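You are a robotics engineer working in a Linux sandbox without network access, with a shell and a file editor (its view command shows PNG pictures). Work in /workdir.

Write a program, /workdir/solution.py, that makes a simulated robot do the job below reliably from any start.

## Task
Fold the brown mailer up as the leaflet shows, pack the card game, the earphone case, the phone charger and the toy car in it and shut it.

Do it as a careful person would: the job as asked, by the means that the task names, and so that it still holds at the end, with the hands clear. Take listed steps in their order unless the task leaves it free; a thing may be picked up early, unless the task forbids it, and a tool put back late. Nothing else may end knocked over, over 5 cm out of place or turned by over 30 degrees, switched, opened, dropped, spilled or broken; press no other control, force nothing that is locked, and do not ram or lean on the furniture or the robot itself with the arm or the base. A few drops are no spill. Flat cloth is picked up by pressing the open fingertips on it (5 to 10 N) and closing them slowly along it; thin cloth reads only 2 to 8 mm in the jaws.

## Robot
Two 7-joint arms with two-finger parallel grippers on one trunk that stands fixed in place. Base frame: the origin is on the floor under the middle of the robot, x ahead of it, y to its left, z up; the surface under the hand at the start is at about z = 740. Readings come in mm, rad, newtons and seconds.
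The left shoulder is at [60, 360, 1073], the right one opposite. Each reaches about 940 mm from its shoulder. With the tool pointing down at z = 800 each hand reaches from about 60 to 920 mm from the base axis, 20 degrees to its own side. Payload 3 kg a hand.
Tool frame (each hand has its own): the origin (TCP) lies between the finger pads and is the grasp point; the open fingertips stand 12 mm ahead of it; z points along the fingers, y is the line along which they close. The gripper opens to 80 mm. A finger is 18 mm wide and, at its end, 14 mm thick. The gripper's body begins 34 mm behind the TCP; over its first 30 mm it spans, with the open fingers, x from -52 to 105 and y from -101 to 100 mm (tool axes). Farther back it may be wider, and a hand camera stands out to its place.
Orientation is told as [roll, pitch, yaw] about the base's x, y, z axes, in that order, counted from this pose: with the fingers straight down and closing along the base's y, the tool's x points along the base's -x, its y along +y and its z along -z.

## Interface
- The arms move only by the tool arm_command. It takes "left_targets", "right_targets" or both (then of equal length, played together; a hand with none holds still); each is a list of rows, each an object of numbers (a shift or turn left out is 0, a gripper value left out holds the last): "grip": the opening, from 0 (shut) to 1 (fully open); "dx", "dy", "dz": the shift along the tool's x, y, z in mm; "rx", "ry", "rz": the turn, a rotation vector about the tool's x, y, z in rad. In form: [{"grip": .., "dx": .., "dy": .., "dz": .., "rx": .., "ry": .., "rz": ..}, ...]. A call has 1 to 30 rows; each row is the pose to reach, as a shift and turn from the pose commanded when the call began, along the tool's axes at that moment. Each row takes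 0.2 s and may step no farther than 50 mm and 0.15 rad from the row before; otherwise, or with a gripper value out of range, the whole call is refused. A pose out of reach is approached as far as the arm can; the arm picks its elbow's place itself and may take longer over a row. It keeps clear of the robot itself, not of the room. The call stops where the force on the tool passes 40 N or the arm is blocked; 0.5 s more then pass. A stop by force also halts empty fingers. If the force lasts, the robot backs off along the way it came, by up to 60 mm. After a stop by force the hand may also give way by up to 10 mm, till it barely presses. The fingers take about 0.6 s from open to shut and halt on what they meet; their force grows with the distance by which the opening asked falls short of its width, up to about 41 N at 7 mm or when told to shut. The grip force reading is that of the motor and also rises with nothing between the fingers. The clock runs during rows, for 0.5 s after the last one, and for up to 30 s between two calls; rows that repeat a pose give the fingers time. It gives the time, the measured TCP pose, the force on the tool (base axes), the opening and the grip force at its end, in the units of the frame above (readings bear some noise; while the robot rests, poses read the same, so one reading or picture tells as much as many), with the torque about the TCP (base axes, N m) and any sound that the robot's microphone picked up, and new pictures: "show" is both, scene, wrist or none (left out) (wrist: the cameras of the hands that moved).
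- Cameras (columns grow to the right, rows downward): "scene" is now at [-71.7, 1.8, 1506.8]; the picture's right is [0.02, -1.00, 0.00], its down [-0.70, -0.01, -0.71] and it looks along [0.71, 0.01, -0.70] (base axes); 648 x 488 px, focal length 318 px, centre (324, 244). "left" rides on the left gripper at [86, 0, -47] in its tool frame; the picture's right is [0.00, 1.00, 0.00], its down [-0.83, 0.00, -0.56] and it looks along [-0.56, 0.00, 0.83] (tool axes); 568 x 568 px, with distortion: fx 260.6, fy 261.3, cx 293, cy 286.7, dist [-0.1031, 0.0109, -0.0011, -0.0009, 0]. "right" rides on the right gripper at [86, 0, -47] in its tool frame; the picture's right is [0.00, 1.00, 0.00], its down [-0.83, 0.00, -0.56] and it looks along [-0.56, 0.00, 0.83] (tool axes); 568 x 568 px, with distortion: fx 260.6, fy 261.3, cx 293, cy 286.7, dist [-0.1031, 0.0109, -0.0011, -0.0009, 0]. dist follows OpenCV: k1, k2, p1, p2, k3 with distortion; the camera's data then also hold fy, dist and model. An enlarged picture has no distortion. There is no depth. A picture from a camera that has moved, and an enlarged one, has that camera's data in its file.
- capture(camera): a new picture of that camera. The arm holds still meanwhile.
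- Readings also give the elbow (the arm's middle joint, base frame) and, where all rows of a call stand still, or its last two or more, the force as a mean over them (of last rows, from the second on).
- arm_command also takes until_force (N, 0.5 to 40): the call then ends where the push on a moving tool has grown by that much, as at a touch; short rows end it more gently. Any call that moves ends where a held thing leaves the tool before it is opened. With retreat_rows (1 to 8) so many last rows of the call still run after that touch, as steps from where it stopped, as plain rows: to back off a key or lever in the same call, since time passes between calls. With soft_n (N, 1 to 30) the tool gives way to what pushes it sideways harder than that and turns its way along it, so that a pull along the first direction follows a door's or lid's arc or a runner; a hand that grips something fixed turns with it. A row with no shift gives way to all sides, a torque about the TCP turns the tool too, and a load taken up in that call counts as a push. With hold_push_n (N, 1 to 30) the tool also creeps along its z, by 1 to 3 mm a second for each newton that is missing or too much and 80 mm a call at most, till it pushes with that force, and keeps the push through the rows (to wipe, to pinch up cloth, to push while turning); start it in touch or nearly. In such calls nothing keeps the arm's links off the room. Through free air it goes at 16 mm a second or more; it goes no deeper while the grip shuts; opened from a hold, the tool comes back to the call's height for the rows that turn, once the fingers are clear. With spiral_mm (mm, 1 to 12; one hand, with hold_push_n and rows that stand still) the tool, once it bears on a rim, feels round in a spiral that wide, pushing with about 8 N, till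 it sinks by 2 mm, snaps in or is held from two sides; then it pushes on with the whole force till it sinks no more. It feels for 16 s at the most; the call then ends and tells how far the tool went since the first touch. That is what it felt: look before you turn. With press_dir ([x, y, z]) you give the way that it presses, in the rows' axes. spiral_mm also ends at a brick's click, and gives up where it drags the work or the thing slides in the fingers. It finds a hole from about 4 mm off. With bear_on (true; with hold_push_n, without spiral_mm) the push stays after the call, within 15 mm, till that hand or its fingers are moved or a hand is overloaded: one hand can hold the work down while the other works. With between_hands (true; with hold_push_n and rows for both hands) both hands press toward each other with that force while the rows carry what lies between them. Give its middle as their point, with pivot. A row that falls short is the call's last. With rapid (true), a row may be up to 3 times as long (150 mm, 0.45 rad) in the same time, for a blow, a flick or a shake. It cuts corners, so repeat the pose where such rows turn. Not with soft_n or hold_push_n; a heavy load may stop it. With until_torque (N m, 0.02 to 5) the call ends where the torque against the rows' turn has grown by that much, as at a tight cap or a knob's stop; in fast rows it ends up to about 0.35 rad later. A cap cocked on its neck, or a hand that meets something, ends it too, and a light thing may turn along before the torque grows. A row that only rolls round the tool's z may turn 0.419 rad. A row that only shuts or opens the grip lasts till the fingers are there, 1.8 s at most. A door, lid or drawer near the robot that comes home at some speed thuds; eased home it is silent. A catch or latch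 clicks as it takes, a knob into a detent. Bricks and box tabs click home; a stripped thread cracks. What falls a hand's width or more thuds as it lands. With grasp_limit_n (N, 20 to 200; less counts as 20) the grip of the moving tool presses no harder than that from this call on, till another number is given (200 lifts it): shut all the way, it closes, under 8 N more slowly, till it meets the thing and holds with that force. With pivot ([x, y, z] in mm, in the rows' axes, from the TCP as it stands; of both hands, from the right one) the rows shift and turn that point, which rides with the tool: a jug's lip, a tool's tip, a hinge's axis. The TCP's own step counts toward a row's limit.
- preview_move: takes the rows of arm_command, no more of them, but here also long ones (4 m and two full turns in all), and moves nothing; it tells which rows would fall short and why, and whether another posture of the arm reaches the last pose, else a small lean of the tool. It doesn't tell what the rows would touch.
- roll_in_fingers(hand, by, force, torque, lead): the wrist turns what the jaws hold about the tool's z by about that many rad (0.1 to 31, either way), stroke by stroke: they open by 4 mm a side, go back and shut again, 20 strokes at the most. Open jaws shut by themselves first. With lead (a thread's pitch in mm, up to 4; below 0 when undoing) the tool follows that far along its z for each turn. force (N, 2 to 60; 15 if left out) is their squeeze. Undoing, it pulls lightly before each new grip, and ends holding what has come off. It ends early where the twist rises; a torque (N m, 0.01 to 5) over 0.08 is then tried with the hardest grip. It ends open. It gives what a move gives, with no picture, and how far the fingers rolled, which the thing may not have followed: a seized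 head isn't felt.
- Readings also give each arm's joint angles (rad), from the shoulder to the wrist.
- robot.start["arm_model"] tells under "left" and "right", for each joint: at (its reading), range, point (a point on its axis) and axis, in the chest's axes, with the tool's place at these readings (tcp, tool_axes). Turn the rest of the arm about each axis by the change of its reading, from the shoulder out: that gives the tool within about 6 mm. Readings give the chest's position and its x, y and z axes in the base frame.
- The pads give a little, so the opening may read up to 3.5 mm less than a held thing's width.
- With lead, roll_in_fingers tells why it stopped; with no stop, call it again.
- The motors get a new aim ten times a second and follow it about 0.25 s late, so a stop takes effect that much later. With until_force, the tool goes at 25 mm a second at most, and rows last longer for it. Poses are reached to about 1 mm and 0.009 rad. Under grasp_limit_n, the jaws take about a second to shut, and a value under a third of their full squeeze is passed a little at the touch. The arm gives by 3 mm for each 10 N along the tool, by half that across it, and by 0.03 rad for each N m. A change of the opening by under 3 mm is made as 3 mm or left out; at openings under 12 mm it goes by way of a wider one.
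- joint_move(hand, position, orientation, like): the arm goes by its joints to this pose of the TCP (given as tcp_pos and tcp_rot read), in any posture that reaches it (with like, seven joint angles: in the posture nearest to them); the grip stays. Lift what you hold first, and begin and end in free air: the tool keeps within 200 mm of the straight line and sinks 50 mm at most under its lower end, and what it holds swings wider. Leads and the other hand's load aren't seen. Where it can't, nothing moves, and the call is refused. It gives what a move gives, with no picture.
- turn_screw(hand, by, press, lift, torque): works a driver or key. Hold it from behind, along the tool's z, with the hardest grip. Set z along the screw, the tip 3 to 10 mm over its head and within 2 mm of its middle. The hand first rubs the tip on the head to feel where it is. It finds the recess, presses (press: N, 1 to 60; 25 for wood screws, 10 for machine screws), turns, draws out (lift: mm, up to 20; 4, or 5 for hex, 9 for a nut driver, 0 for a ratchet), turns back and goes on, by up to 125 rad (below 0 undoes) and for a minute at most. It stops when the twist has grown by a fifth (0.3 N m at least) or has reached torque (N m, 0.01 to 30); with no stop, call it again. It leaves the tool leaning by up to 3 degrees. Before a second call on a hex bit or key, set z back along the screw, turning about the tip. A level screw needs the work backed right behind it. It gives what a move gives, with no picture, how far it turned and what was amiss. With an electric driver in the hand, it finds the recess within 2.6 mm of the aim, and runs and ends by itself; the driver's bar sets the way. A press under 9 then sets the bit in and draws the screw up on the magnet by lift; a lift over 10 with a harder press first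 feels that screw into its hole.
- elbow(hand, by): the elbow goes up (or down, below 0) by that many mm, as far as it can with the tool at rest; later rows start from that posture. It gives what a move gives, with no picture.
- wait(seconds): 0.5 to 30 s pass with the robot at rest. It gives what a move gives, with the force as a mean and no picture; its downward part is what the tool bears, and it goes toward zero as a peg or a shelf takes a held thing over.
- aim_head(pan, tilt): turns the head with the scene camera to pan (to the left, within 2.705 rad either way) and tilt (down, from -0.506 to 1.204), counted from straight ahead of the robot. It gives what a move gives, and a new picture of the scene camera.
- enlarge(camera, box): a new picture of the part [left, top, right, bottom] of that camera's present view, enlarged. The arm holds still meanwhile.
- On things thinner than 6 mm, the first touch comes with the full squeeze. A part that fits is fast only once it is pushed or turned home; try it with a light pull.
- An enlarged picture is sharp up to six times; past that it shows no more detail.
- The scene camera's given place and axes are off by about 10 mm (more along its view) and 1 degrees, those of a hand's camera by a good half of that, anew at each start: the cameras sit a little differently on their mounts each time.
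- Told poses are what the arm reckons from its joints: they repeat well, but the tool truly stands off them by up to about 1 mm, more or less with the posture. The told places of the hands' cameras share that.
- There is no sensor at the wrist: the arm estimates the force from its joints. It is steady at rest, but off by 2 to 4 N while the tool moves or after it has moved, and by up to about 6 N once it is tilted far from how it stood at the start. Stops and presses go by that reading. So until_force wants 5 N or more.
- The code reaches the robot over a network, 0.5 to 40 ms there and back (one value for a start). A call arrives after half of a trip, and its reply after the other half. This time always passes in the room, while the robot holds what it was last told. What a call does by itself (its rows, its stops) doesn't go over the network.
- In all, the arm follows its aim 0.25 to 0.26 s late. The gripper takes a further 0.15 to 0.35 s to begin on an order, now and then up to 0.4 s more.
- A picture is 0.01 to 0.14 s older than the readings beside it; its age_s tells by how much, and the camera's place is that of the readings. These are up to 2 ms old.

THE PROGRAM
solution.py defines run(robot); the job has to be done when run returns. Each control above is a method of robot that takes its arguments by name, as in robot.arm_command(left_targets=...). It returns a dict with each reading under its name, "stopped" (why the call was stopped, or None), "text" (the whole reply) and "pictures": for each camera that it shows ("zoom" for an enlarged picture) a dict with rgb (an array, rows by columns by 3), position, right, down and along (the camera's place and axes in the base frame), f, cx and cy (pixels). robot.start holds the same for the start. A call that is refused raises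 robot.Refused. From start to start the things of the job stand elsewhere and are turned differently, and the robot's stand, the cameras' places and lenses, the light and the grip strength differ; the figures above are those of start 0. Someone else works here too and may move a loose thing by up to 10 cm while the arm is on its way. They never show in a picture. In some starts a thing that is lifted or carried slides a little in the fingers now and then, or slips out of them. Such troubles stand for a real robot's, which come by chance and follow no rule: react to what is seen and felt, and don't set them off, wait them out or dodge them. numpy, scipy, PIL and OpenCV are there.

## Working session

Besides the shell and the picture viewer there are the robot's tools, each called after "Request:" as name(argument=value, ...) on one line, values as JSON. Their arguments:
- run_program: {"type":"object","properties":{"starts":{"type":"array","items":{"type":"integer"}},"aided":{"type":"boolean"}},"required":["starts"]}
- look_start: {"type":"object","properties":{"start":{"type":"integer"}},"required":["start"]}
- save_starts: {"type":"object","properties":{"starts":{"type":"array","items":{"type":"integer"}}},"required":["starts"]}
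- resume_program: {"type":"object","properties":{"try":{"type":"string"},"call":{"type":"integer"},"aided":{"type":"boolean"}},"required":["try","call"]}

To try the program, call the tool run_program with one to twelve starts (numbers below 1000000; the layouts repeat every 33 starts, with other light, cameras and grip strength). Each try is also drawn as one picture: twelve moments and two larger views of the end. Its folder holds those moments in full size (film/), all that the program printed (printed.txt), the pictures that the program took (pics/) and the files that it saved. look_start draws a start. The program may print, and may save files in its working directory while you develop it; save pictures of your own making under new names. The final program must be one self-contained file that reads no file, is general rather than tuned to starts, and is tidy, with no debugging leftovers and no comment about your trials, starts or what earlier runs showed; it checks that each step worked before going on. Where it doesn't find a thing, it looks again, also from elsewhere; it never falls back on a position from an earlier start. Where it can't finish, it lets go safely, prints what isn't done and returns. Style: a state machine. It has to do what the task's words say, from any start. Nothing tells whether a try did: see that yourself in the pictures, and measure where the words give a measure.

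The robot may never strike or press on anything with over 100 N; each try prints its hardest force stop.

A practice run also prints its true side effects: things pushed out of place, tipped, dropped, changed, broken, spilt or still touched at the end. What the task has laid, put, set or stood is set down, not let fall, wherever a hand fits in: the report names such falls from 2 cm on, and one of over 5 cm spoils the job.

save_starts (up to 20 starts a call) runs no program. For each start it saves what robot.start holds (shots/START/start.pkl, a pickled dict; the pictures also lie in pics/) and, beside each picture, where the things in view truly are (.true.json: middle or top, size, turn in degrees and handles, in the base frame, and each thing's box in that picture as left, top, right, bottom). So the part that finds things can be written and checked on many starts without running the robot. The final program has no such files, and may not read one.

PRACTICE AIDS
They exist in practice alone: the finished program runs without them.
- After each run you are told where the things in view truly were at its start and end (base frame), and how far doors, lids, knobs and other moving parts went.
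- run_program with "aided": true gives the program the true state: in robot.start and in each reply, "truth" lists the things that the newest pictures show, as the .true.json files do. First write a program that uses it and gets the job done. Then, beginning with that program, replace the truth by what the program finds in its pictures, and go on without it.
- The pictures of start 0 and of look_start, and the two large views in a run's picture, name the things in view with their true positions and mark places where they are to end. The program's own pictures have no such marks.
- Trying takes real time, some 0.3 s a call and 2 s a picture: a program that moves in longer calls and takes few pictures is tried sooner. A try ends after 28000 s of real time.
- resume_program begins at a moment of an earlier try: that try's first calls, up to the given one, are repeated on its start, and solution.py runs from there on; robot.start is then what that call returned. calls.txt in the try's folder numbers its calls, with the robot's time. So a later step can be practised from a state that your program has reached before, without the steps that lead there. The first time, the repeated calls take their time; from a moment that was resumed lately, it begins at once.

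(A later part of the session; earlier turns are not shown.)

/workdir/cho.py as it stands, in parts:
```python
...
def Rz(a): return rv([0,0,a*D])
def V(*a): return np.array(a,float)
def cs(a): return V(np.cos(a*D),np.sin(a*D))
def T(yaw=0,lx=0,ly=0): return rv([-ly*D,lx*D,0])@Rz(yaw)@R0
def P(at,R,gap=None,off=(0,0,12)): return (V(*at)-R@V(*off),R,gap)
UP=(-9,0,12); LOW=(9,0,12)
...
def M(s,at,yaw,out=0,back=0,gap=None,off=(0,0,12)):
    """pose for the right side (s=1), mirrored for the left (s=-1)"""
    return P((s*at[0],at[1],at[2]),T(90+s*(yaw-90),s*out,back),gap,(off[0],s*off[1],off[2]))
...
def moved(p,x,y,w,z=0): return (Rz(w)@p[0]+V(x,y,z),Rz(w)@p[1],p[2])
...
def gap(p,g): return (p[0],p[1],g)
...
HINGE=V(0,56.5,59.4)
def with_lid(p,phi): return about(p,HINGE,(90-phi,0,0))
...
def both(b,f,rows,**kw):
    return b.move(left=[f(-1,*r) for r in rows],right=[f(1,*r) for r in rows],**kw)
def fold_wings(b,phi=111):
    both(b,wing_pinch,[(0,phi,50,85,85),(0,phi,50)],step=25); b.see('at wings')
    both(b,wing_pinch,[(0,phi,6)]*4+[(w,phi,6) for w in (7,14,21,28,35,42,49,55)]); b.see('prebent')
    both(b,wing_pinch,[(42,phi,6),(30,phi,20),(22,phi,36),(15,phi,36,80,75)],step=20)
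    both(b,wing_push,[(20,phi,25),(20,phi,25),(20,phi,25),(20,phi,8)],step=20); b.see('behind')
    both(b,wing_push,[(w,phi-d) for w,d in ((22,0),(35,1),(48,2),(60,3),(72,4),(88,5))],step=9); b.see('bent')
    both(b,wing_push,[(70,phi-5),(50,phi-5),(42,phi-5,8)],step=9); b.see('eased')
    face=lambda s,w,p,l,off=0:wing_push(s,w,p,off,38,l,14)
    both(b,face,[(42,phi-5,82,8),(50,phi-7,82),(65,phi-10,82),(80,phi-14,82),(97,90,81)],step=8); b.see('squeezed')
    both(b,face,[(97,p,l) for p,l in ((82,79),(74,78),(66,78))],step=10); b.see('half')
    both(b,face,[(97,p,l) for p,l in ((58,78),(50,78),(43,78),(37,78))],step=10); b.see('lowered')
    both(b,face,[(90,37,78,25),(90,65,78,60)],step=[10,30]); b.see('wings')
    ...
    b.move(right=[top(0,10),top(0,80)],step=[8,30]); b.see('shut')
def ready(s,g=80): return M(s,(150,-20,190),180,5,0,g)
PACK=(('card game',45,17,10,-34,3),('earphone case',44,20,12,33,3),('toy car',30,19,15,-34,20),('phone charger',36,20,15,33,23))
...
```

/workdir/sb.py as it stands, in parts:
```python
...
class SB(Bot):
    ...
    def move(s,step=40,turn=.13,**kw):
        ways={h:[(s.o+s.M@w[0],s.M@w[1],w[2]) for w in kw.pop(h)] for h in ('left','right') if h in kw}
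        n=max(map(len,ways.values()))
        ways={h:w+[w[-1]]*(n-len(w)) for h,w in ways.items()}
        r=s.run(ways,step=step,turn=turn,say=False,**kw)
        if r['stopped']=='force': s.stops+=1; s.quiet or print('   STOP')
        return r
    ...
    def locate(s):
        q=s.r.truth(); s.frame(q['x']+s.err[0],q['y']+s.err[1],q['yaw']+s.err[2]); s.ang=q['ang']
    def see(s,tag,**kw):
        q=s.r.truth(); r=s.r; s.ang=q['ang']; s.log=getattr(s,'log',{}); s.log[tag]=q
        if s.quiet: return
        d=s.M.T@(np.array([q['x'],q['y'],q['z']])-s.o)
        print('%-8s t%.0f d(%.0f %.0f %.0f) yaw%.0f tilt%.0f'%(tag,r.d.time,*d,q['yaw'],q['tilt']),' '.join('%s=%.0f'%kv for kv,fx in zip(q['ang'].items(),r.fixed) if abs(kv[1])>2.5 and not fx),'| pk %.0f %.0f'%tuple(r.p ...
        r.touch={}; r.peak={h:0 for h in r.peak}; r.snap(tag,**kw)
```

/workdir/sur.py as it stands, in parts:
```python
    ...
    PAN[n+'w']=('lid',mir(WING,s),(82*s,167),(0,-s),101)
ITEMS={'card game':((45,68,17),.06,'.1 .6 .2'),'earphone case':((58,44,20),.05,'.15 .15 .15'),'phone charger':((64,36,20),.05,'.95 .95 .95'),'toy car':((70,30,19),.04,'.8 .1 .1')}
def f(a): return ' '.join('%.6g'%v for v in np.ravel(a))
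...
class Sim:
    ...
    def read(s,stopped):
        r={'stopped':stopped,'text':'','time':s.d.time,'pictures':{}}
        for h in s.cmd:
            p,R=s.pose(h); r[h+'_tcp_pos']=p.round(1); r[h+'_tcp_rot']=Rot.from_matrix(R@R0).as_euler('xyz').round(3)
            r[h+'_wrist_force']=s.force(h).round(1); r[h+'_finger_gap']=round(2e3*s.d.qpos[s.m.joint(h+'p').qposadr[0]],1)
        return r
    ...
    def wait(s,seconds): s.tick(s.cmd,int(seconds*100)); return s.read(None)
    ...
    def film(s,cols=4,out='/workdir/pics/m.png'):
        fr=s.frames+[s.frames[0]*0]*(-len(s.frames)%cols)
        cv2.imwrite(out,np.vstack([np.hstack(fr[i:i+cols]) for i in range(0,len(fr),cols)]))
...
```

```bash
cd /workdir && ls runs/035_start3 runs/035_start3/pics runs/035_start3/film && cat runs/035_start3/printed.txt && cat ik.py plan.py t6.py c1.py
```

```text
runs/035_start3:
calls.txt
film
film.png
pics
printed.txt
solution.py

runs/035_start3/film:
00_188s.png
01_198s.png
02_209s.png
03_209s.png
04_222s.png
05_234s.png
06_247s.png
07_264s.png
08_277s.png
09_277s.png
10_293s.png
11_303s.png

runs/035_start3/pics:
219_scene.json
219_scene.png
220_zoom.json
220_zoom.png
223_zoom.json
223_zoom.png
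226_zoom.json
226_zoom.png
228_zoom.json
228_zoom.png
230_zoom.json
230_zoom.png
233_zoom.json
233_zoom.png
235_zoom.json
235_zoom.png
237_zoom.json
237_zoom.png
239_zoom.json
239_zoom.png
240_left.json
240_left.png
241_right.json
241_right.png
243_zoom.json
243_zoom.png
at wings t=277 l[-113.   81.  125.] F[-1.  0.  2.] g50 r[113.  80. 125.] F[ 0. -1.  1.] g50
  TRUTH  ([563.0, 119.0, 741.0], -90.0, 0) Lo=90 Lt=81 Ro=90 Rt=82 Ri=97 lid=-20 tuck=-0 RBe=90 Lw=4 Rw=-0
   TXT ['stopped in row 12 (right hand): the held thing left the tool; the commanded pose is now the measured one']
prebent t=281 l[-101.   56.  134.] F[-3.  1. -1.] g6 r[101.  57. 133.] F[ 3. -1. -2.] g6
  TRUTH  ([563.0, 118.0, 742.0], -89.0, 0) Lt=81 Li=98 Ro=90 Rt=82 Ri=97 lid=-16 tuck=-0 RBe=90 Lw=46 Rw=48
behind t=286 l[-144.   65.  127.] F[-1.  2.  2.] g0 r[145.  66. 127.] F[-1. -1.  1.] g0
  TRUTH  ([563.0, 119.0, 741.0], -90.0, 0) Lo=90 Lt=81 Li=98 Ro=90 Rt=82 Ri=97 lid=-16 RBe=90 Lw=20 Rw=21
bent t=288 l[-93.  27. 136.] F[-3.  1.  3.] g0 r[ 93.  28. 136.] F[2. 0. 0.] g0
  TRUTH  ([562.0, 119.0, 741.0], -90.0, 0) Lo=90 Lt=81 Li=98 Ro=90 Rt=82 Ri=97 lid=-14 RBe=90 Lw=88 Rw=87
eased t=290 l[-135.   44.  132.] F[-1.  1.  2.] g0 r[135.  44. 132.] F[ 0. -1. -1.] g0
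  TRUTH  ([562.0, 119.0, 741.0], -90.0, 0) Lo=90 Lt=81 Li=98 Ro=90 Rt=82 Ri=97 lid=-14 RBe=90 Lw=42 Rw=42
squeezed t=293 l[-87.  31. 134.] F[-3.  1.  1.] g0 r[ 87.  32. 135.] F[3. 1. 1.] g0
  TRUTH  ([556.0, 118.0, 741.0], -90.0, 0) Lo=90 Lt=81 Li=98 Rt=82 Ri=97 lid=-14 tuck=-0 RBe=90 Lw=99 Rw=102
half t=295 l[-87.   4. 112.] F[-2.  1.  4.] g0 r[ 87.   4. 111.] F[ 1. -1.  1.] g0
  TRUTH  ([555.0, 118.0, 741.0], -90.0, 0) Lo=90 Lt=81 Li=98 Ro=90 Rt=82 Ri=97 RFe=90 RBe=90 Lw=95 Rw=98
lowered t=298 l[-88. -15.  75.] F[-1. -0.  2.] g0 r[ 87. -15.  75.] F[ 0. -1. -0.] g0
  TRUTH  ([554.0, 118.0, 741.0], -90.0, 0) Lo=90 Lt=81 Li=98 Ro=90 Rt=82 Ri=97 RFe=90 RBe=90 Lw=65 Rw=66
wings t=300 l[-152.    3.  110.] F[-0.  0.  2.] g0 r[152.   3. 110.] F[-1.  0. -1.] g0
  TRUTH  ([554.0, 118.0, 741.0], -90.0, 0) Lo=90 Lt=81 Li=98 Ro=90 Rt=82 Ri=97 RFe=90 RBe=90 Lw=52 Rw=54
  TRUTH cam left ([554.0, 118.0, 741.0], -90.0, 0) Lo=90 Lt=81 Li=98 Ro=90 Rt=82 Ri=97 RFe=90 RBe=90 Lw=52 Rw=54
  TRUTH cam right ([554.0, 118.0, 741.0], -90.0, 0) Lo=90 Lt=81 Li=98 Ro=90 Rt=82 Ri=97 LBe=90 RBe=90 Lw=52 Rw=54
  TRUTH locate ([554.0, 118.0, 741.0], -90.0, 0) Lo=90 Lt=81 Li=98 Ro=90 Rt=82 Ri=97 LBe=90 RBe=90 Lw=52 Rw=54
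import numpy as np,pickle
from scipy.spatial.transform import Rotation as Rot
AM=pickle.load(open('/workdir/shots/0/start.pkl','rb'))['arm_model']
CH=np.array([0,0,1073.])
def rot(ax,a):
    a=np.asarray(a,float); return Rot.from_rotvec(a.reshape(-1,1)*ax).as_matrix().reshape(a.shape+(3,3))
class Arm:
    def __init__(s,h):
        m=AM[h]; at=np.array(m['at']); s.lim=np.array(m['range']); P=np.array(m['point']); A=np.array(m['axis']); A/=np.linalg.norm(A,axis=1)[:,None]
        tcp=np.array(m['tcp']); Rt=np.array(m['tool_axes']).T
        for i in range(7):
            R=rot(A[i],-at[i]); c=P[i].copy()
            P[i+1:]=(P[i+1:]-c)@R.T+c; A[i+1:]=A[i+1:]@R.T; tcp=R@(tcp-c)+c; Rt=R@Rt
        s.P=P+CH; s.A=A; s.tcp=tcp+CH; u,_,v=np.linalg.svd(Rt); s.Rt=u@v
    def fk(s,q):
        R=np.eye(3); t=np.zeros(3); pts=[]; axs=[]
        for i in range(7):
            pts.append(R@s.P[i]+t); axs.append(R@s.A[i]); Ri=rot(s.A[i],q[i]); t=t+R@(s.P[i]-Ri@s.P[i]); R=R@Ri
        return R@s.tcp+t,R@s.Rt,np.array(pts),np.array(axs)
    def jac(s,q):
        p,R,pts,ax=s.fk(q); return p,R,np.vstack([np.cross(ax,p-pts).T/300,ax.T]),pts
    def track(s,q,p,R,it=6,home=None,gain=.0):
        for _ in range(it):
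            p0,R0,J,pts=s.jac(q); e=np.r_[(p-p0)/300,Rot.from_matrix(R@R0.T).as_rotvec()]
            if np.abs(e).max()<3e-4 and _>0: break
            mar=np.minimum(q-s.lim[:,0],s.lim[:,1]-q); w=np.clip(mar/.35,.02,1)
            Jw=J*w; Ji=w[:,None]*(Jw.T@np.linalg.inv(Jw@Jw.T+1e-4*np.eye(6)))
            push=np.where(q-s.lim[:,0]<s.lim[:,1]-q,1,-1)*np.clip(1-mar/.4,0,1)*.1
            if home is not None: push=push+gain*(home-q)
            dq=Ji@e+(np.eye(7)-np.linalg.pinv(J)@J)@push; dq*=min(1,.25/np.abs(dq).max()) if np.abs(dq).max()>0 else 1
            q=np.clip(q+dq,s.lim[:,0],s.lim[:,1])
        p0,R0,pts,_=s.fk(q); return q,np.linalg.norm(p-p0),Rot.from_matrix(R@R0.T).magnitude(),pts
    def solve(s,p,R,n=72):
        """all postures, sampled over joint 7: rows q, and elbow points"""
        q7=np.linspace(*s.lim[6],n); A,P=s.A,s.P; S=P[0]; W0=P[4]
        G=R@s.Rt.T; t=p-G@s.tcp; R7=rot(A[6],-q7); R6=G@R7
        W=(R7@(W0-P[6])+P[6])@G.T+t; d=np.linalg.norm(W-S,axis=1)
        a=S-P[3]; b=W0-P[3]; la,lb=np.linalg.norm(a),np.linalg.norm(b); c=(la*la+lb*lb-d*d)/(2*la*lb); ok=abs(c)<1
        a0=np.arctan2(np.cross(b,a)@A[3],a@b)%(2*np.pi); q4=a0-np.arccos(np.clip(c,-1,1))
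        R4=rot(A[3],q4); v=np.einsum('nji,j->ni',R4,a)-b; v/=np.linalg.norm(v,axis=1)[:,None]
        u=np.einsum('nji,nj->ni',R6,S-W)/d[:,None]
        al=v@A[4]; be=u@A[5]; g2=1-al*al-be*be; ok&=g2>0; out=[]
        ang=lambda ax,x,y:np.arctan2(np.cross(x,y)@ax,(x*y).sum(1)-(x@ax)*(y@ax))
        for sg in (1,-1):
            z=al[:,None]*A[4]+be[:,None]*A[5]+sg*np.sqrt(np.clip(g2,0,1))[:,None]*np.cross(A[4],A[5])
            q6=ang(A[5],u,z); q5=ang(A[4],z,v); q6=(q6+1.5)%(2*np.pi)-1.5
            R3=R6@rot(A[5],-q6)@rot(A[4],-q5)@R4.transpose(0,2,1)
            z3=R3@A[2]; E=S+R3@(P[3]-S)
            for s2 in (1,-1):
                q2=s2*np.arccos(np.clip(z3@A[2],-1,1)); R2=rot(A[1],q2); q1=ang(A[0],R2@A[2],z3)
                q3=ang(A[2],np.tile(A[1],(n,1)),(R2.transpose(0,2,1)@rot(A[0],-q1)@R3)@A[1])
                out.append(np.c_[q1,q2,q3,q4,q5,q6,q7,E][ok])
        out=np.vstack(out); return out[:,:7],out[:,7:]
    def margin(s,p,R):
        q,E=s.solve(p,R)
        if not len(q): return -1,None
        m=np.minimum(q-s.lim[:,0],s.lim[:,1]-q); m[:,3]=np.minimum(q[:,3]-.62,m[:,3]*2); m=m.min(1)
        side=np.sign(s.P[0,1]); nat=(abs(q[:,4])<1.9)&(abs(q[:,2])<1.9)&(E[:,2]>1060)&(side*E[:,1]>100)
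        m=np.where(nat,m,-.9); k=m.argmax(); return m[k],q[k]
ARM={h:Arm(h) for h in ('left','right')}
if __name__=='__main__':
    np.set_printoptions(precision=2,suppress=True,linewidth=200)
    for h,a in ARM.items():
        print(a.P,a.A,a.tcp,a.Rt); q=np.array([.5,.4,-.2,2.4,1.2,.5,-2.3]); p,R,pts,_=a.fk(q); print(p,pts[3])
        Q,E=a.solve(p,R); k=np.abs(Q-q).sum(1).argmin(); print(Q[k],E[k],a.fk(Q[k])[0],a.margin(p,R))
import json,sys; from cho import *; from ik import *
import cho
EDGE=[563,440,413,420,420,443,463,523,477,497,477,427,423,483,410,443,437,437,380,410]
LAY=[]
for s in range(20):
    th={}
    for cam in ('left','right','scene'):
        for t in json.load(open(f'/workdir/shots/{s}/pics/000_{cam}.true.json'))['things']: th[t['name']]=t
    it=[th[n] for n in ('card game','earphone case','phone charger','toy car')]
    LAY.append(dict(edge=EDGE[s],tray=np.mean([t['centre'][:2] for t in it],0),tyaw=it[0]['yaw']+2,items=it,m=(*th['brown mailer']['centre'][:2],th['brown mailer']['yaw'])))
def tray_dist(L,pts):
    q=np.abs((pts[...,:2]-L['tray'])@Rz(L['tyaw'])[:2,:2])-[90,112.5]
    return np.linalg.norm(np.maximum(q,0),axis=-1)+np.minimum(q.max(-1),0)
class Rec:
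    def __init__(s): s.w={'left':[],'right':[]}; s.heard=[1]
    def move(s,step=0,turn=0,until_force=0,**k):
        for h in k: s.w[h]+=k[h]
    def see(s,*a,**k): pass
    wait=locate=see
    def here(s,h,g=None): return s.w[h][-1][:2]+(g,)
def rec(f):
    r=Rec(); f(r); return r.w
HP=np.array([(x,y,z) for x in (-21,21) for y,z in ((94,-34),(101,-45),(100,-90),(-94,-34),(-101,-45),(-100,-90),(50,-34),(-50,-34))]+[(x,y,12) for x in (-9,9) for y in (-14,14)]+[(x,y,z) for x,z in ((90,-47),(113,-60)) for y in (-21,21)]+[(-53,y,-45) for y in (-16,16)],float)
def low_points(w,zmax=32):
    P=np.vstack([p+HP@R.T for h in w for p,R,g in w[h]]); return P[P[:,2]<zmax]
def thin(ws,d=18,a=.2):
    out=[]
    for p,R,g in ws:
        if all(np.linalg.norm(p-p2)>d or np.arccos(min(1,(np.trace(R@R2.T)-1)/2))>a for p2,R2 in out): out.append((p,R))
    return out
def reach(w,x,y,yaw,full=False):
    Mw=Rz(yaw); res={}
    for h in w:
        if w[h]:
            m=[ARM[h].margin(V(x,y,740)+Mw@p,Mw@R)[0] for p,R in thin(w[h],40,.3)]; res[h]=min(m)
            if full: print(h,np.round(m,1))
    return res
def side(s,x):
    def f(b): g=take(b,s,x); fold_ears(b,s); fold_side(b,s,g)
    return f
PH={'F':rec(fold_front),'B':rec(fold_back),'take':rec(lambda b:take(b,-1,68)),'L':rec(side(-1,68)),'R':rec(side(1,58)),'W':rec(fold_wings),'T':rec(fold_tuck)}
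if __name__=='__main__':
    for i,L in enumerate(LAY):
        yy=np.arange(-100,520,10); out=[]
        for ph,x,yaw,extra in (('F',L['edge']+36,2,[(218,58),(218,-58),(143,-115),(90,-115)]),('B',L['edge']+36,2,[]),('L',L['edge']+65,-90,[(218,58),(218,-58),(218,0),(143,-60),(143,60)]),('R',L['edge']+65,-90,[]),('R',L['edge']+90,-120,[(218,58),(218,-58),(218,0)]),('R',L['edge']+110,-135,[(218,58),(218,-58),(218,0)]),('W',L['edge']+65,-90,[(95,58),(95,-58)])):
            P=np.vstack([low_points(PH[ph])[:,:2]]+[np.array(extra).reshape(-1,2)])@Rz(yaw)[:2,:2].T
            bad=[y for y in yy if tray_dist(L,P+[x,y]).min()<12]; y=max(bad)+10 if bad else -100
            y=max(y,40); r=reach(PH[ph],x,y,yaw); out.append(f"{ph}{yaw} y={y} "+'/'.join('%.1f'%v for v in r.values()))
        print(i,L['edge'],L['tray'].round(),' | '.join(out))
from plan import *
def f(b): b.move(left=[ready(-1)],right=[ready(1)])
for n,w in (('ready',rec(f)),('W',PH['W']),('T',PH['T'])): print(n); reach(w,562,119,-90,True)
from clr import *
b=Clr(); fold_wings(b); fold_tuck(b)
```

View /workdir/runs/035_start3/film.png

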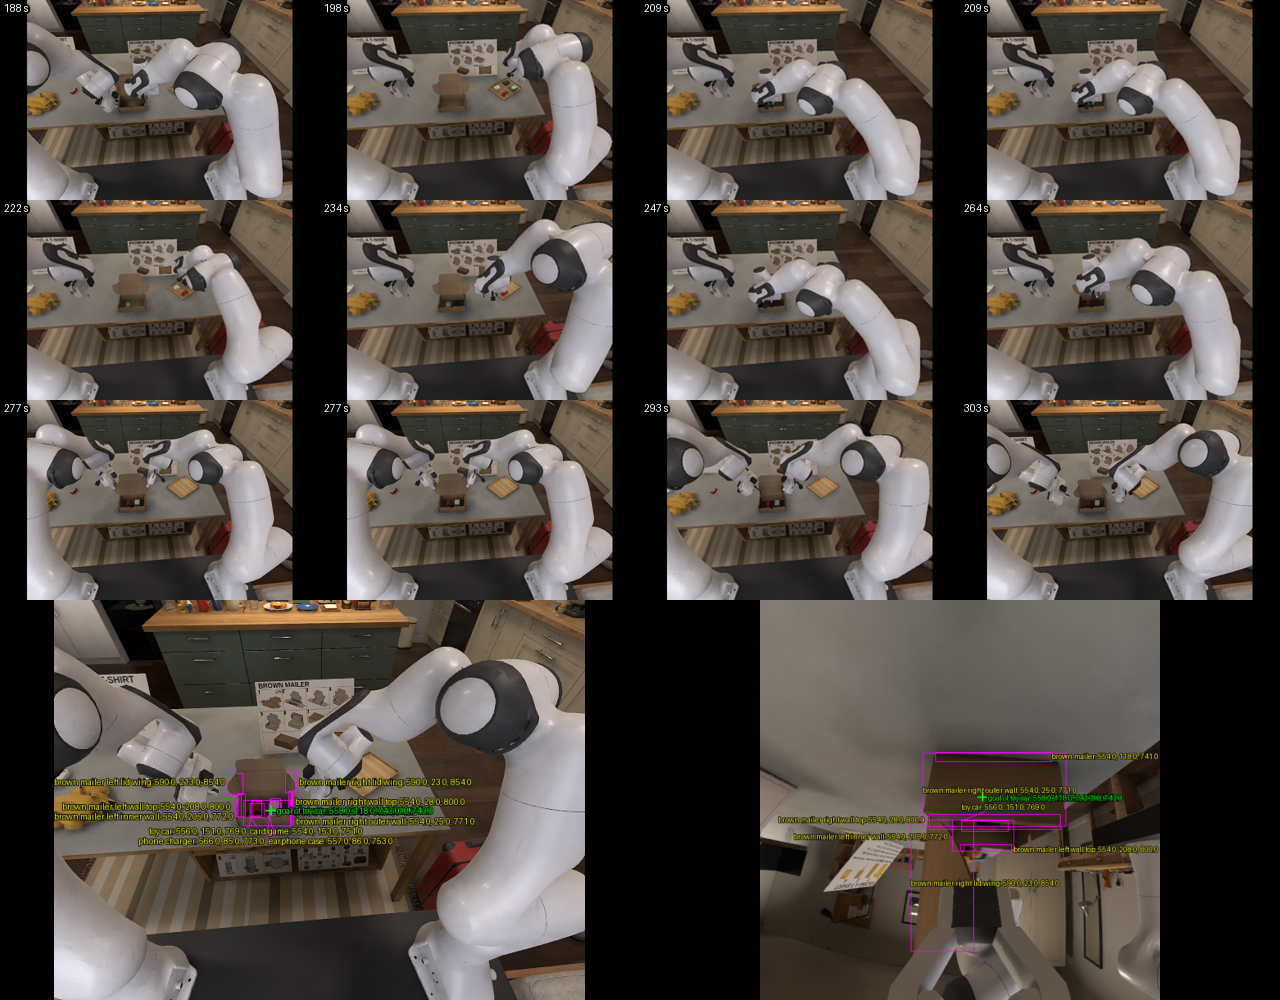

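View /workdir/runs/035_start3/pics/241_right.png

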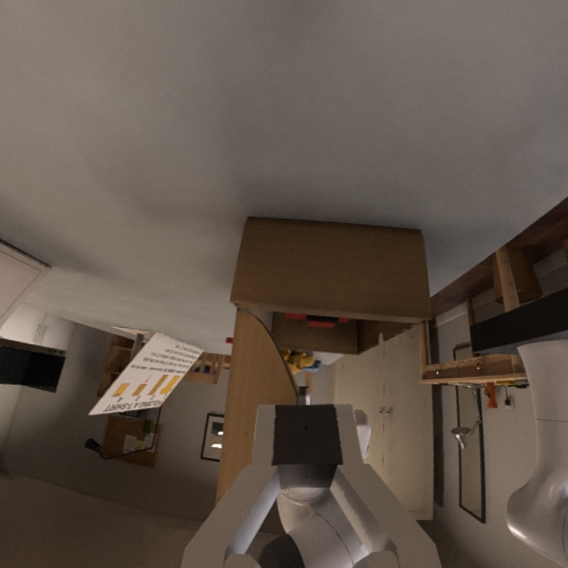

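```bash
cd /workdir && cp cho.py cho_v4.py && python - <<'E'
s=open('cho.py').read()
i=s.index('def fold_wings(b,phi=111):'); j=s.index('def ready(')
new='''def wing_jaws(s,x,n,g,phi,lean,l=70):
    """open jaws at the lid's side edge: the front pad's upper corner at x, n in front of the lid, l up it"""
    return with_lid(M(s,(x,56.5-n,59.4+l),180,lean,0,g,(-9,g/2,12)),phi)
def wing_edge(s,w,phi,lean,off=0):
    c,n=cs(w); return wing_jaws(s,82+49*c+1.5*n+off,49*n-1.5*c-10,54,phi,lean)
def wing_clamp(s,phi,g=0,d=0): return gap(wing_jaws(s,55,4.5,6,phi,65,70-d),g)
def wing_away(s,phi): return [wing_jaws(s,*r,phi,65) for r in ((55,12,20),(57,24,36),(62,35,48),(75,38,50),(105,38,50))]+[wing_jaws(s,140,38,50,phi,50,85)]
def fold_wings(b,phi=110):
    both(b,wing_pinch,[(0,phi,50,85,85),(0,phi,50)],step=25); b.see('at wings')
    both(b,wing_pinch,[(0,phi,6)]*4+[(w,phi,6) for w in (7,14,21,28,35,42,49,55)]); b.see('prebent')
    phi-=3
    both(b,wing_pinch,[(42,phi,6),(30,phi,20),(22,phi,36),(15,phi,36,80,75)],step=20)
    both(b,wing_push,[(20,phi,25),(20,phi,25),(20,phi,25),(20,phi,8)],step=20); b.see('behind')
    both(b,wing_push,[(w,phi-d) for w,d in ((22,0),(35,0),(48,1),(60,1),(72,2),(88,2))],step=9); b.see('bent')
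    phi-=2
    both(b,wing_push,[(70,phi),(50,phi),(42,phi,18)],step=12)
    both(b,wing_edge,[(42,phi,50,22),(42,phi,60,18),(42,phi,60,18),(42,phi,60,6)],step=12); b.see('edge')
    both(b,wing_edge,[(w,phi,k) for w,k in ((45,61),(60,62),(75,63),(90,65))],step=9); b.see('square')
    both(b,wing_jaws,[(*r,phi,65) for r in ((74,38,54),(68,36,42),(60,33,36),(56,26,28),(55,18,20),(55,10,12))],step=5); b.see('vee')
    both(b,wing_clamp,[(phi,0)]*4+[(phi,0,1.5)]+[(p,0,1.5) for p in np.linspace(phi,90,5)[1:]],step=5); b.wait(3); b.see('clamped')
def u(a): return V(0,-np.cos(a*D),np.sin(a*D))
def tuck_point(t,phi,r): return HINGE+110*u(phi)+r*u(phi-t)+1.5*u(phi-t+90)
def tuck_push(t,phi,lean,r,corner,x,g=38): return P(tuck_point(t,phi,r)+V(x,0,0),T(180,0,lean),g,(0,g/2+corner,12))
def straddle(t,phi,lean,x=0,g=38):
    """open jaws over the lid's front corner: one fingertip on the tuck flap, one on the lid"""
    n=u(phi+90); r=(1.5-(tuck_point(t,phi,0)-HINGE+g*u(180+lean))@n)/(u(phi-t)@n)
    return tuck_push(t,phi,lean,r,0,x,g)
def on_lid(phi,l,lean,g,d=0,x=0):
    return P(HINGE+V(x,0,0)+l*u(phi)+(1.5+d)*u(phi+90),T(180,0,lean),g,(0,-g/2,12))
def aside(p,x): return (p[0]+V(x,0,0),p[1],p[2])
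def backstop(y,z,g=70): return P((0,y,z),T(270,0,28),g,UP)
def fold_tuck(b,x=-25):
    b.move(right=wing_away(1,90),step=[6,6,6,10,20,30]); b.see('right off')
    first=tuck_push(0,90,10,43,14,x)
    b.move(right=[P((130,75,235),T(180,20,10),38),P((60,110,240),T(180,0,10),38),moved(first,0,14,0,22),moved(first,0,10,0)],step=[40,40,30,15]); b.see('behind tuck')
    b.move(right=[tuck_push(t,90,k,r,c,x) for t,k,r,c in ((0,10,43,14),(15,12,43,14),(30,15,44,14),(45,18,45,14),(62,22,46,14),(78,25,34,0),(95,25,36,0))]+[straddle(108,90,25,x),straddle(112,90,25,x)],step=7); b.see('tuck over')
    b.move(left=wing_away(-1,90),step=[6,6,6,10,20,30]); b.see('left off')
    b.move(right=[straddle(112,p,k,x) for p,k in ((82,17),(74,10),(66,3))],step=8); b.see('wings in')
    b.move(right=[straddle(112,p,k,x) for p,k in ((58,-5),(50,-13),(44,-19))],step=8); b.see('half')
    b.move(left=[P((-170,110,150),T(350,-25,15),70),P((-110,150,120),T(310,-10,25),70),backstop(130,80),backstop(75,46),backstop(58,46)],step=[40,40,40,25,8]); b.see('stop')
    b.move(right=[straddle(t,p,k,x) for t,p,k in ((116,40,-22),(120,35,-24),(121,30,-24))],step=5); b.see('wrapped')
    b.move(right=[straddle(t,p,-24,x) for t,p in ((120,26),(117,22))],step=5); b.see('entered')
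    b.move(right=[on_lid(p,l,-24,g,0,x) for p,l,g in ((19,78,44),(16,84,50),(13,88,54),(8,90,54))],step=5); b.see('down')
    b.move(right=[on_lid(0,92,-15,54,d,x) for d in (0,-5)],step=[5,3]); b.see('pressed')
    b.move(right=[on_lid(0,92,-15,54,d,x) for d in (10,90)],left=[backstop(75,55),backstop(130,110)],step=[8,30]); b.see('shut')
'''
open('cho.py','w').write(s[:i]+new+s[j:])
s=open('sur.py').read()
s=s.replace("((45,68,17),.06,","((45,68,17),.035,").replace("((58,44,20),.05,","((58,44,20),.03,").replace("((64,36,20),.05,","((64,36,20),.03,").replace("((70,30,19),.04,","((70,30,19),.02,")
open('sur.py','w').write(s)
E
cat > t5.py <<'E'
from sb import *; from cho import *
def make(x=560,y=120,w=-90,**kw):
    at=lambda a,z,k:(*(V(x,y,0)+Rz(w)@V(a,0,0))[:2],740+z,w+k)
    it={'card game':at(-34,11.6,0),'toy car':at(-34,29.8,90),'earphone case':at(33,13.1,90),'phone charger':at(33,33.2,90)}
    kw.setdefault('erect',dict(lid=-21,Lw=3))
    s=Sim(pose=(x,y,w),items=it,**kw); b=SB(s); b.locate(); s.view=dict(az=-25,el=18,dist=480,at=(0,10,100)); return s,b
if __name__=='__main__':
    s,b=make(muf=float(sys.argv[1]),mup=float(sys.argv[2]))
    b.move(left=[M(-1,(220,60,180),180,30,10,50)],right=[M(1,(220,60,180),180,30,10,50)])
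    fold_wings(b); fold_tuck(b); b.wait(2); b.see('end'); s.film(5)
E
time python t5.py 0.6 0.8
```

```text
at wings t5 d(-0 -0 1) yaw-90 tilt0 lid=-21 Lw=3 | pk 0 0
prebent  t8 d(-0 -1 2) yaw-90 tilt1 lid=-17 Lw=46 Rw=46 | pk 4 5
behind   t12 d(-0 -2 1) yaw-90 tilt0 lid=-18 Lw=18 Rw=18 | pk 3 3 L.box>tuck:1
bent     t15 d(0 -2 1) yaw-90 tilt0 lid=-18 Lw=87 Rw=87 | pk 6 6
edge     t18 d(0 -2 1) yaw-90 tilt0 lid=-18 Lw=41 Rw=41 | pk 3 3
square   t20 d(0 -2 1) yaw-90 tilt0 lid=-19 Lw=89 Rw=89 | pk 3 3
vee      t23 d(-1 -2 1) yaw-90 tilt0 lid=-17 Lw=161 Rw=159 | pk 6 6
clamped  t28 d(-2 -2 1) yaw-90 tilt0 Lw=180 Rw=180 | pk 7 7
right off t31 d(-1 -2 1) yaw-90 tilt0 Lw=180 Rw=102 | pk 7 6
behind tuck t34 d(-1 -2 1) yaw-90 tilt0 Lw=180 Rw=102 | pk 7 0
tuck over t38 d(-1 -2 1) yaw-90 tilt0 tuck=110 Lw=180 Rw=102 | pk 9 8
left off t41 d(-1 -2 1) yaw-90 tilt0 tuck=110 Lw=104 Rw=102 | pk 7 7
wings in t42 d(-1 -2 1) yaw-90 tilt0 lid=24 tuck=112 Lw=104 Rw=101 | pk 0 6
half     t44 d(-1 3 1) yaw-90 tilt0 lid=48 tuck=104 Lw=104 Rw=101 | pk 0 6
stop     t49 d(-1 3 1) yaw-91 tilt0 lid=47 tuck=105 Lw=104 Rw=101 | pk 0 4
wrapped  t51 d(-1 3 1) yaw-91 tilt0 lid=60 tuck=113 Lw=104 Rw=101 | pk 7 6
entered  t52 d(-1 3 1) yaw-91 tilt0 lid=67 tuck=109 Lw=104 Rw=101 | pk 7 8
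down     t54 d(-2 -3 7) yaw-89 tilt6 lid=82 tuck=97 Lw=104 Rw=101 | pk 7 5
pressed  t56 d(-2 -4 1) yaw-89 tilt0 lid=91 tuck=88 Lw=104 Rw=101 | pk 0 4
shut     t57 d(-2 -4 1) yaw-89 tilt0 lid=92 tuck=88 Lw=104 Rw=101 | pk 0 4
end      t59 d(-2 -4 1) yaw-89 tilt0 lid=92 tuck=88 Lw=104 Rw=101 | pk 0 0
real	0m19.437s
user	0m19.316s
sys	0m0.124s
```

View /workdir/pics/m.png

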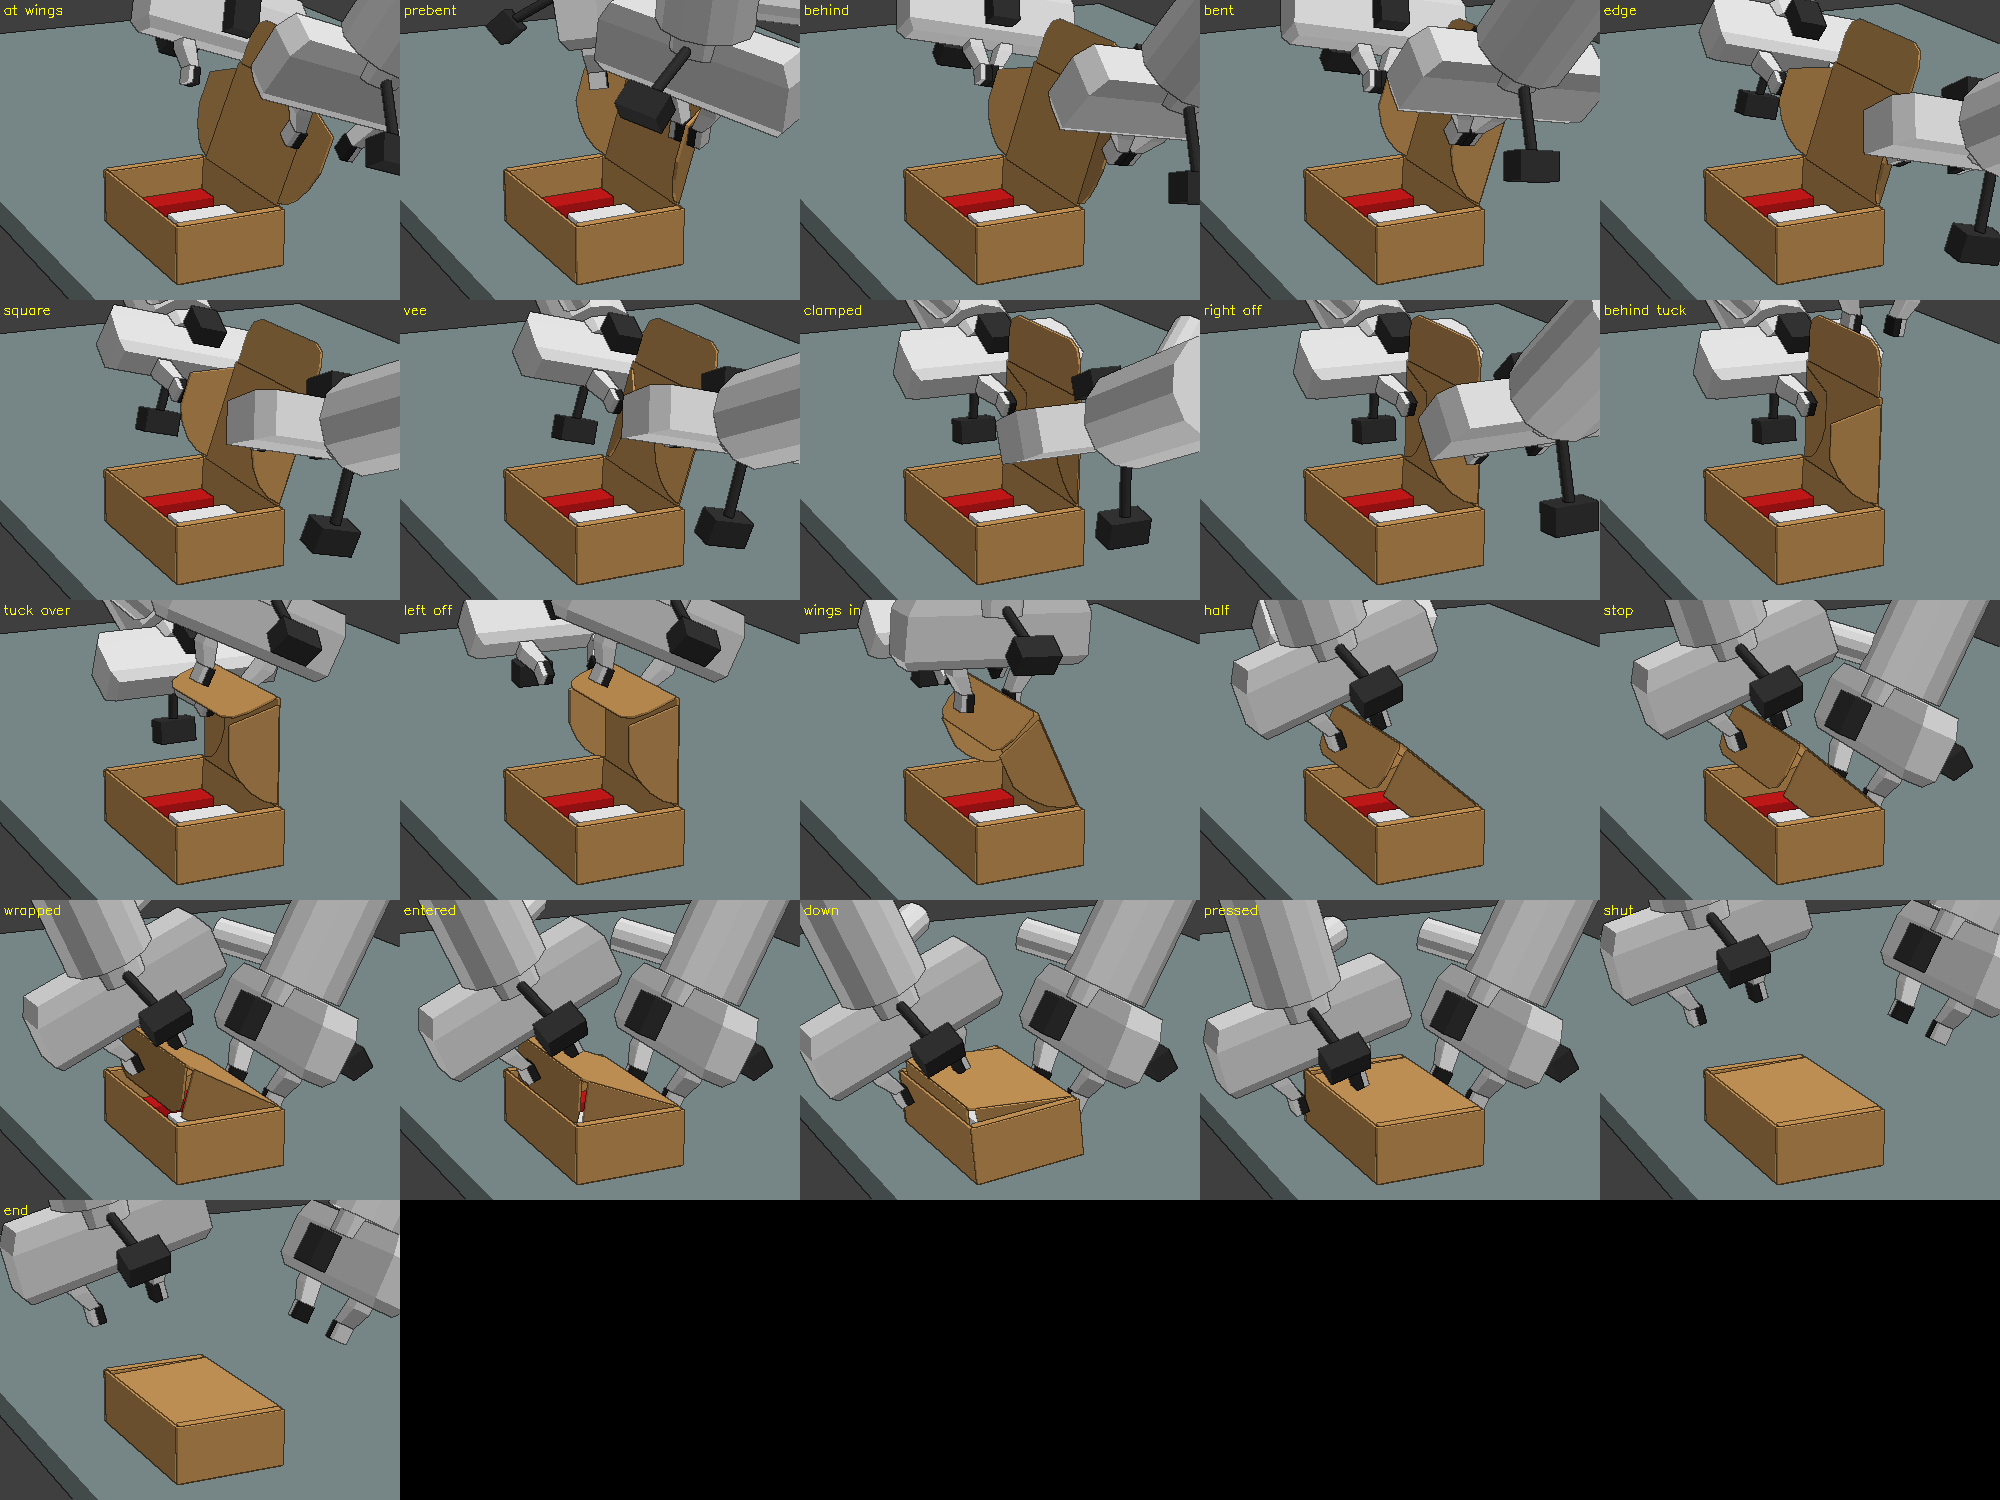

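```bash
cd /workdir && python - <<'E'
s=open('cho.py').read()
s=s.replace("((19,78,44),(16,84,50),(13,88,54),(8,90,54))","((20,73,46),(17,72,56),(13,71,64),(8,70,64))").replace("on_lid(0,92,-15,54,d,x)","on_lid(0,69,-20,64,d,x)")
open('cho.py','w').write(s)
E
(python t5.py 0.15 0.3 > o1.txt &  python t5.py 1.2 1.2 > o2.txt; wait; cat o1.txt o2.txt); python c1.py; python t6.py
```

```text
at wings t5 d(-0 -0 1) yaw-90 tilt0 lid=-21 Lw=3 | pk 0 0
prebent  t8 d(-0 -0 2) yaw-90 tilt1 lid=-17 Lw=46 Rw=46 | pk 4 4
behind   t12 d(-0 -2 1) yaw-90 tilt0 lid=-18 Lw=18 Rw=18 | pk 3 3 R.box>tuck:0
bent     t15 d(-0 -2 1) yaw-90 tilt0 lid=-18 Lw=87 Rw=87 | pk 5 5
edge     t18 d(-0 -2 1) yaw-90 tilt0 lid=-19 Lw=41 Rw=41 | pk 2 2
square   t20 d(-0 -2 1) yaw-90 tilt0 lid=-19 Lw=89 Rw=89 | pk 3 3
vee      t23 d(0 -5 1) yaw-90 tilt0 lid=-19 Lw=160 Rw=161 | pk 5 6
clamped  t28 d(0 -4 1) yaw-90 tilt0 Lw=180 Rw=180 | pk 9 9
right off t31 d(0 -4 1) yaw-90 tilt0 Lw=180 Rw=102 | pk 9 8
behind tuck t34 d(0 -4 1) yaw-90 tilt0 Lw=180 Rw=102 | pk 9 0
tuck over t38 d(0 -4 1) yaw-90 tilt0 tuck=110 Lw=180 Rw=102 | pk 11 7
left off t41 d(0 -4 1) yaw-90 tilt0 tuck=111 Lw=104 Rw=102 | pk 9 6
wings in t42 d(0 -4 1) yaw-90 tilt0 lid=22 tuck=114 Lw=104 Rw=102 | pk 0 6
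half     t44 d(0 -1 1) yaw-90 tilt0 lid=45 tuck=111 Lw=104 Rw=101 | pk 0 6
stop     t49 d(0 -1 1) yaw-90 tilt0 lid=45 tuck=111 Lw=104 Rw=101 | pk 0 4
wrapped  t51 d(0 0 1) yaw-90 tilt0 lid=60 tuck=115 Lw=104 Rw=101 | pk 3 9
entered  t52 d(0 0 1) yaw-90 tilt0 lid=67 tuck=113 Lw=104 Rw=101 | pk 3 9
down     t54 d(0 -1 1) yaw-90 tilt0 lid=80 tuck=98 Lw=104 Rw=101 | pk 2 5
pressed  t55 d(0 -1 1) yaw-90 tilt0 lid=92 tuck=88 Lw=104 Rw=101 | pk 0 4
shut     t57 d(0 -1 1) yaw-90 tilt0 lid=92 tuck=88 Lw=104 Rw=101 | pk 0 5
end      t59 d(0 -1 1) yaw-90 tilt0 lid=92 tuck=88 Lw=104 Rw=101 | pk 0 0
at wings t5 d(-0 -0 1) yaw-90 tilt0 lid=-21 Lw=3 | pk 0 0
prebent  t8 d(-0 -0 2) yaw-90 tilt0 lid=-18 Lw=48 Rw=48 | pk 5 5
behind   t12 d(-0 -0 1) yaw-90 tilt0 lid=-18 Lw=19 Rw=19 | pk 3 3
bent     t15 d(0 -0 1) yaw-90 tilt0 lid=-17 Lw=87 Rw=87 | pk 6 6
edge     t18 d(0 -0 1) yaw-90 tilt0 lid=-18 Lw=41 Rw=41 | pk 3 3
square   t20 d(0 -0 1) yaw-90 tilt0 lid=-18 Lw=89 Rw=89 | pk 4 4
vee      t23 d(10 -4 1) yaw-90 tilt0 lid=-17 Lw=148 Rw=166 | pk 8 9
clamped  t28 d(10 -3 1) yaw-90 tilt0 Lw=179 Rw=180 | pk 8 8
right off t31 d(10 -3 1) yaw-90 tilt0 Lw=179 Rw=102 | pk 8 8
behind tuck t34 d(11 -3 1) yaw-90 tilt0 Lw=179 Rw=102 | pk 8 0
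tuck over t38 d(11 -3 1) yaw-90 tilt0 tuck=110 Lw=179 Rw=102 | pk 10 8
left off t41 d(11 -3 1) yaw-90 tilt0 tuck=110 Lw=104 Rw=102 | pk 9 8
wings in t42 d(11 -3 1) yaw-90 tilt0 lid=24 tuck=113 Lw=104 Rw=102 | pk 0 6
half     t44 d(11 5 1) yaw-91 tilt0 lid=49 tuck=101 Lw=104 Rw=102 | pk 0 6
stop     t49 d(12 3 1) yaw-91 tilt0 lid=49 tuck=104 Lw=104 Rw=102 | pk 7 5
wrapped  t51 d(12 3 1) yaw-91 tilt0 lid=61 tuck=113 Lw=104 Rw=102 | pk 7 6
entered  t52 d(11 2 1) yaw-91 tilt0 lid=66 tuck=111 Lw=104 Rw=102 | pk 7 6
down     t54 d(12 -1 1) yaw-90 tilt0 lid=80 tuck=98 Lw=104 Rw=102 | pk 5 5
pressed  t55 d(12 -1 1) yaw-90 tilt0 lid=92 tuck=88 Lw=104 Rw=102 | pk 0 4
shut     t57 d(12 -1 1) yaw-90 tilt0 lid=92 tuck=88 Lw=104 Rw=102 | pk 0 5
end      t59 d(12 -1 1) yaw-90 tilt0 lid=92 tuck=88 Lw=104 Rw=102 | pk 0 0
at wings   120  0
prebent     41 palm/palm 11
behind      54 palm/palm 0
bent       120  0
edge       120  0
square     120  0
vee        112 padm/tipp 5
clamped    112 padm/tipp 0
right off  111 tipp/padm 0
behind tuck   58 box/tipp 3
tuck over   12 box/box 8
left off    11 box/box 0
wings in    67 box/pilot 2
half        64 box/pilot 1
stop         9 pilot/palm 4
wrapped     10 pilot/palm 0
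entered     20 pilot/palm 0
down        27 pilot/palm 0
pressed     17 box/palm 1
shut        22 box/palm 0
ready
left [1.3]
right [1.4]
W
left [1.1 1.2 1.3 1.3 1.3 1.1 1.1 1.1]
right [1.  0.9 1.1 1.2 1.2 1.1 1.  0.9]
T
left [1.1 1.1 1.3 1.1 0.6 0.3 0.7]
right [ 0.9  1.   1.2  1.1  0.3 -1.  -1.  -1.   0.8  1.1  1. ]
```

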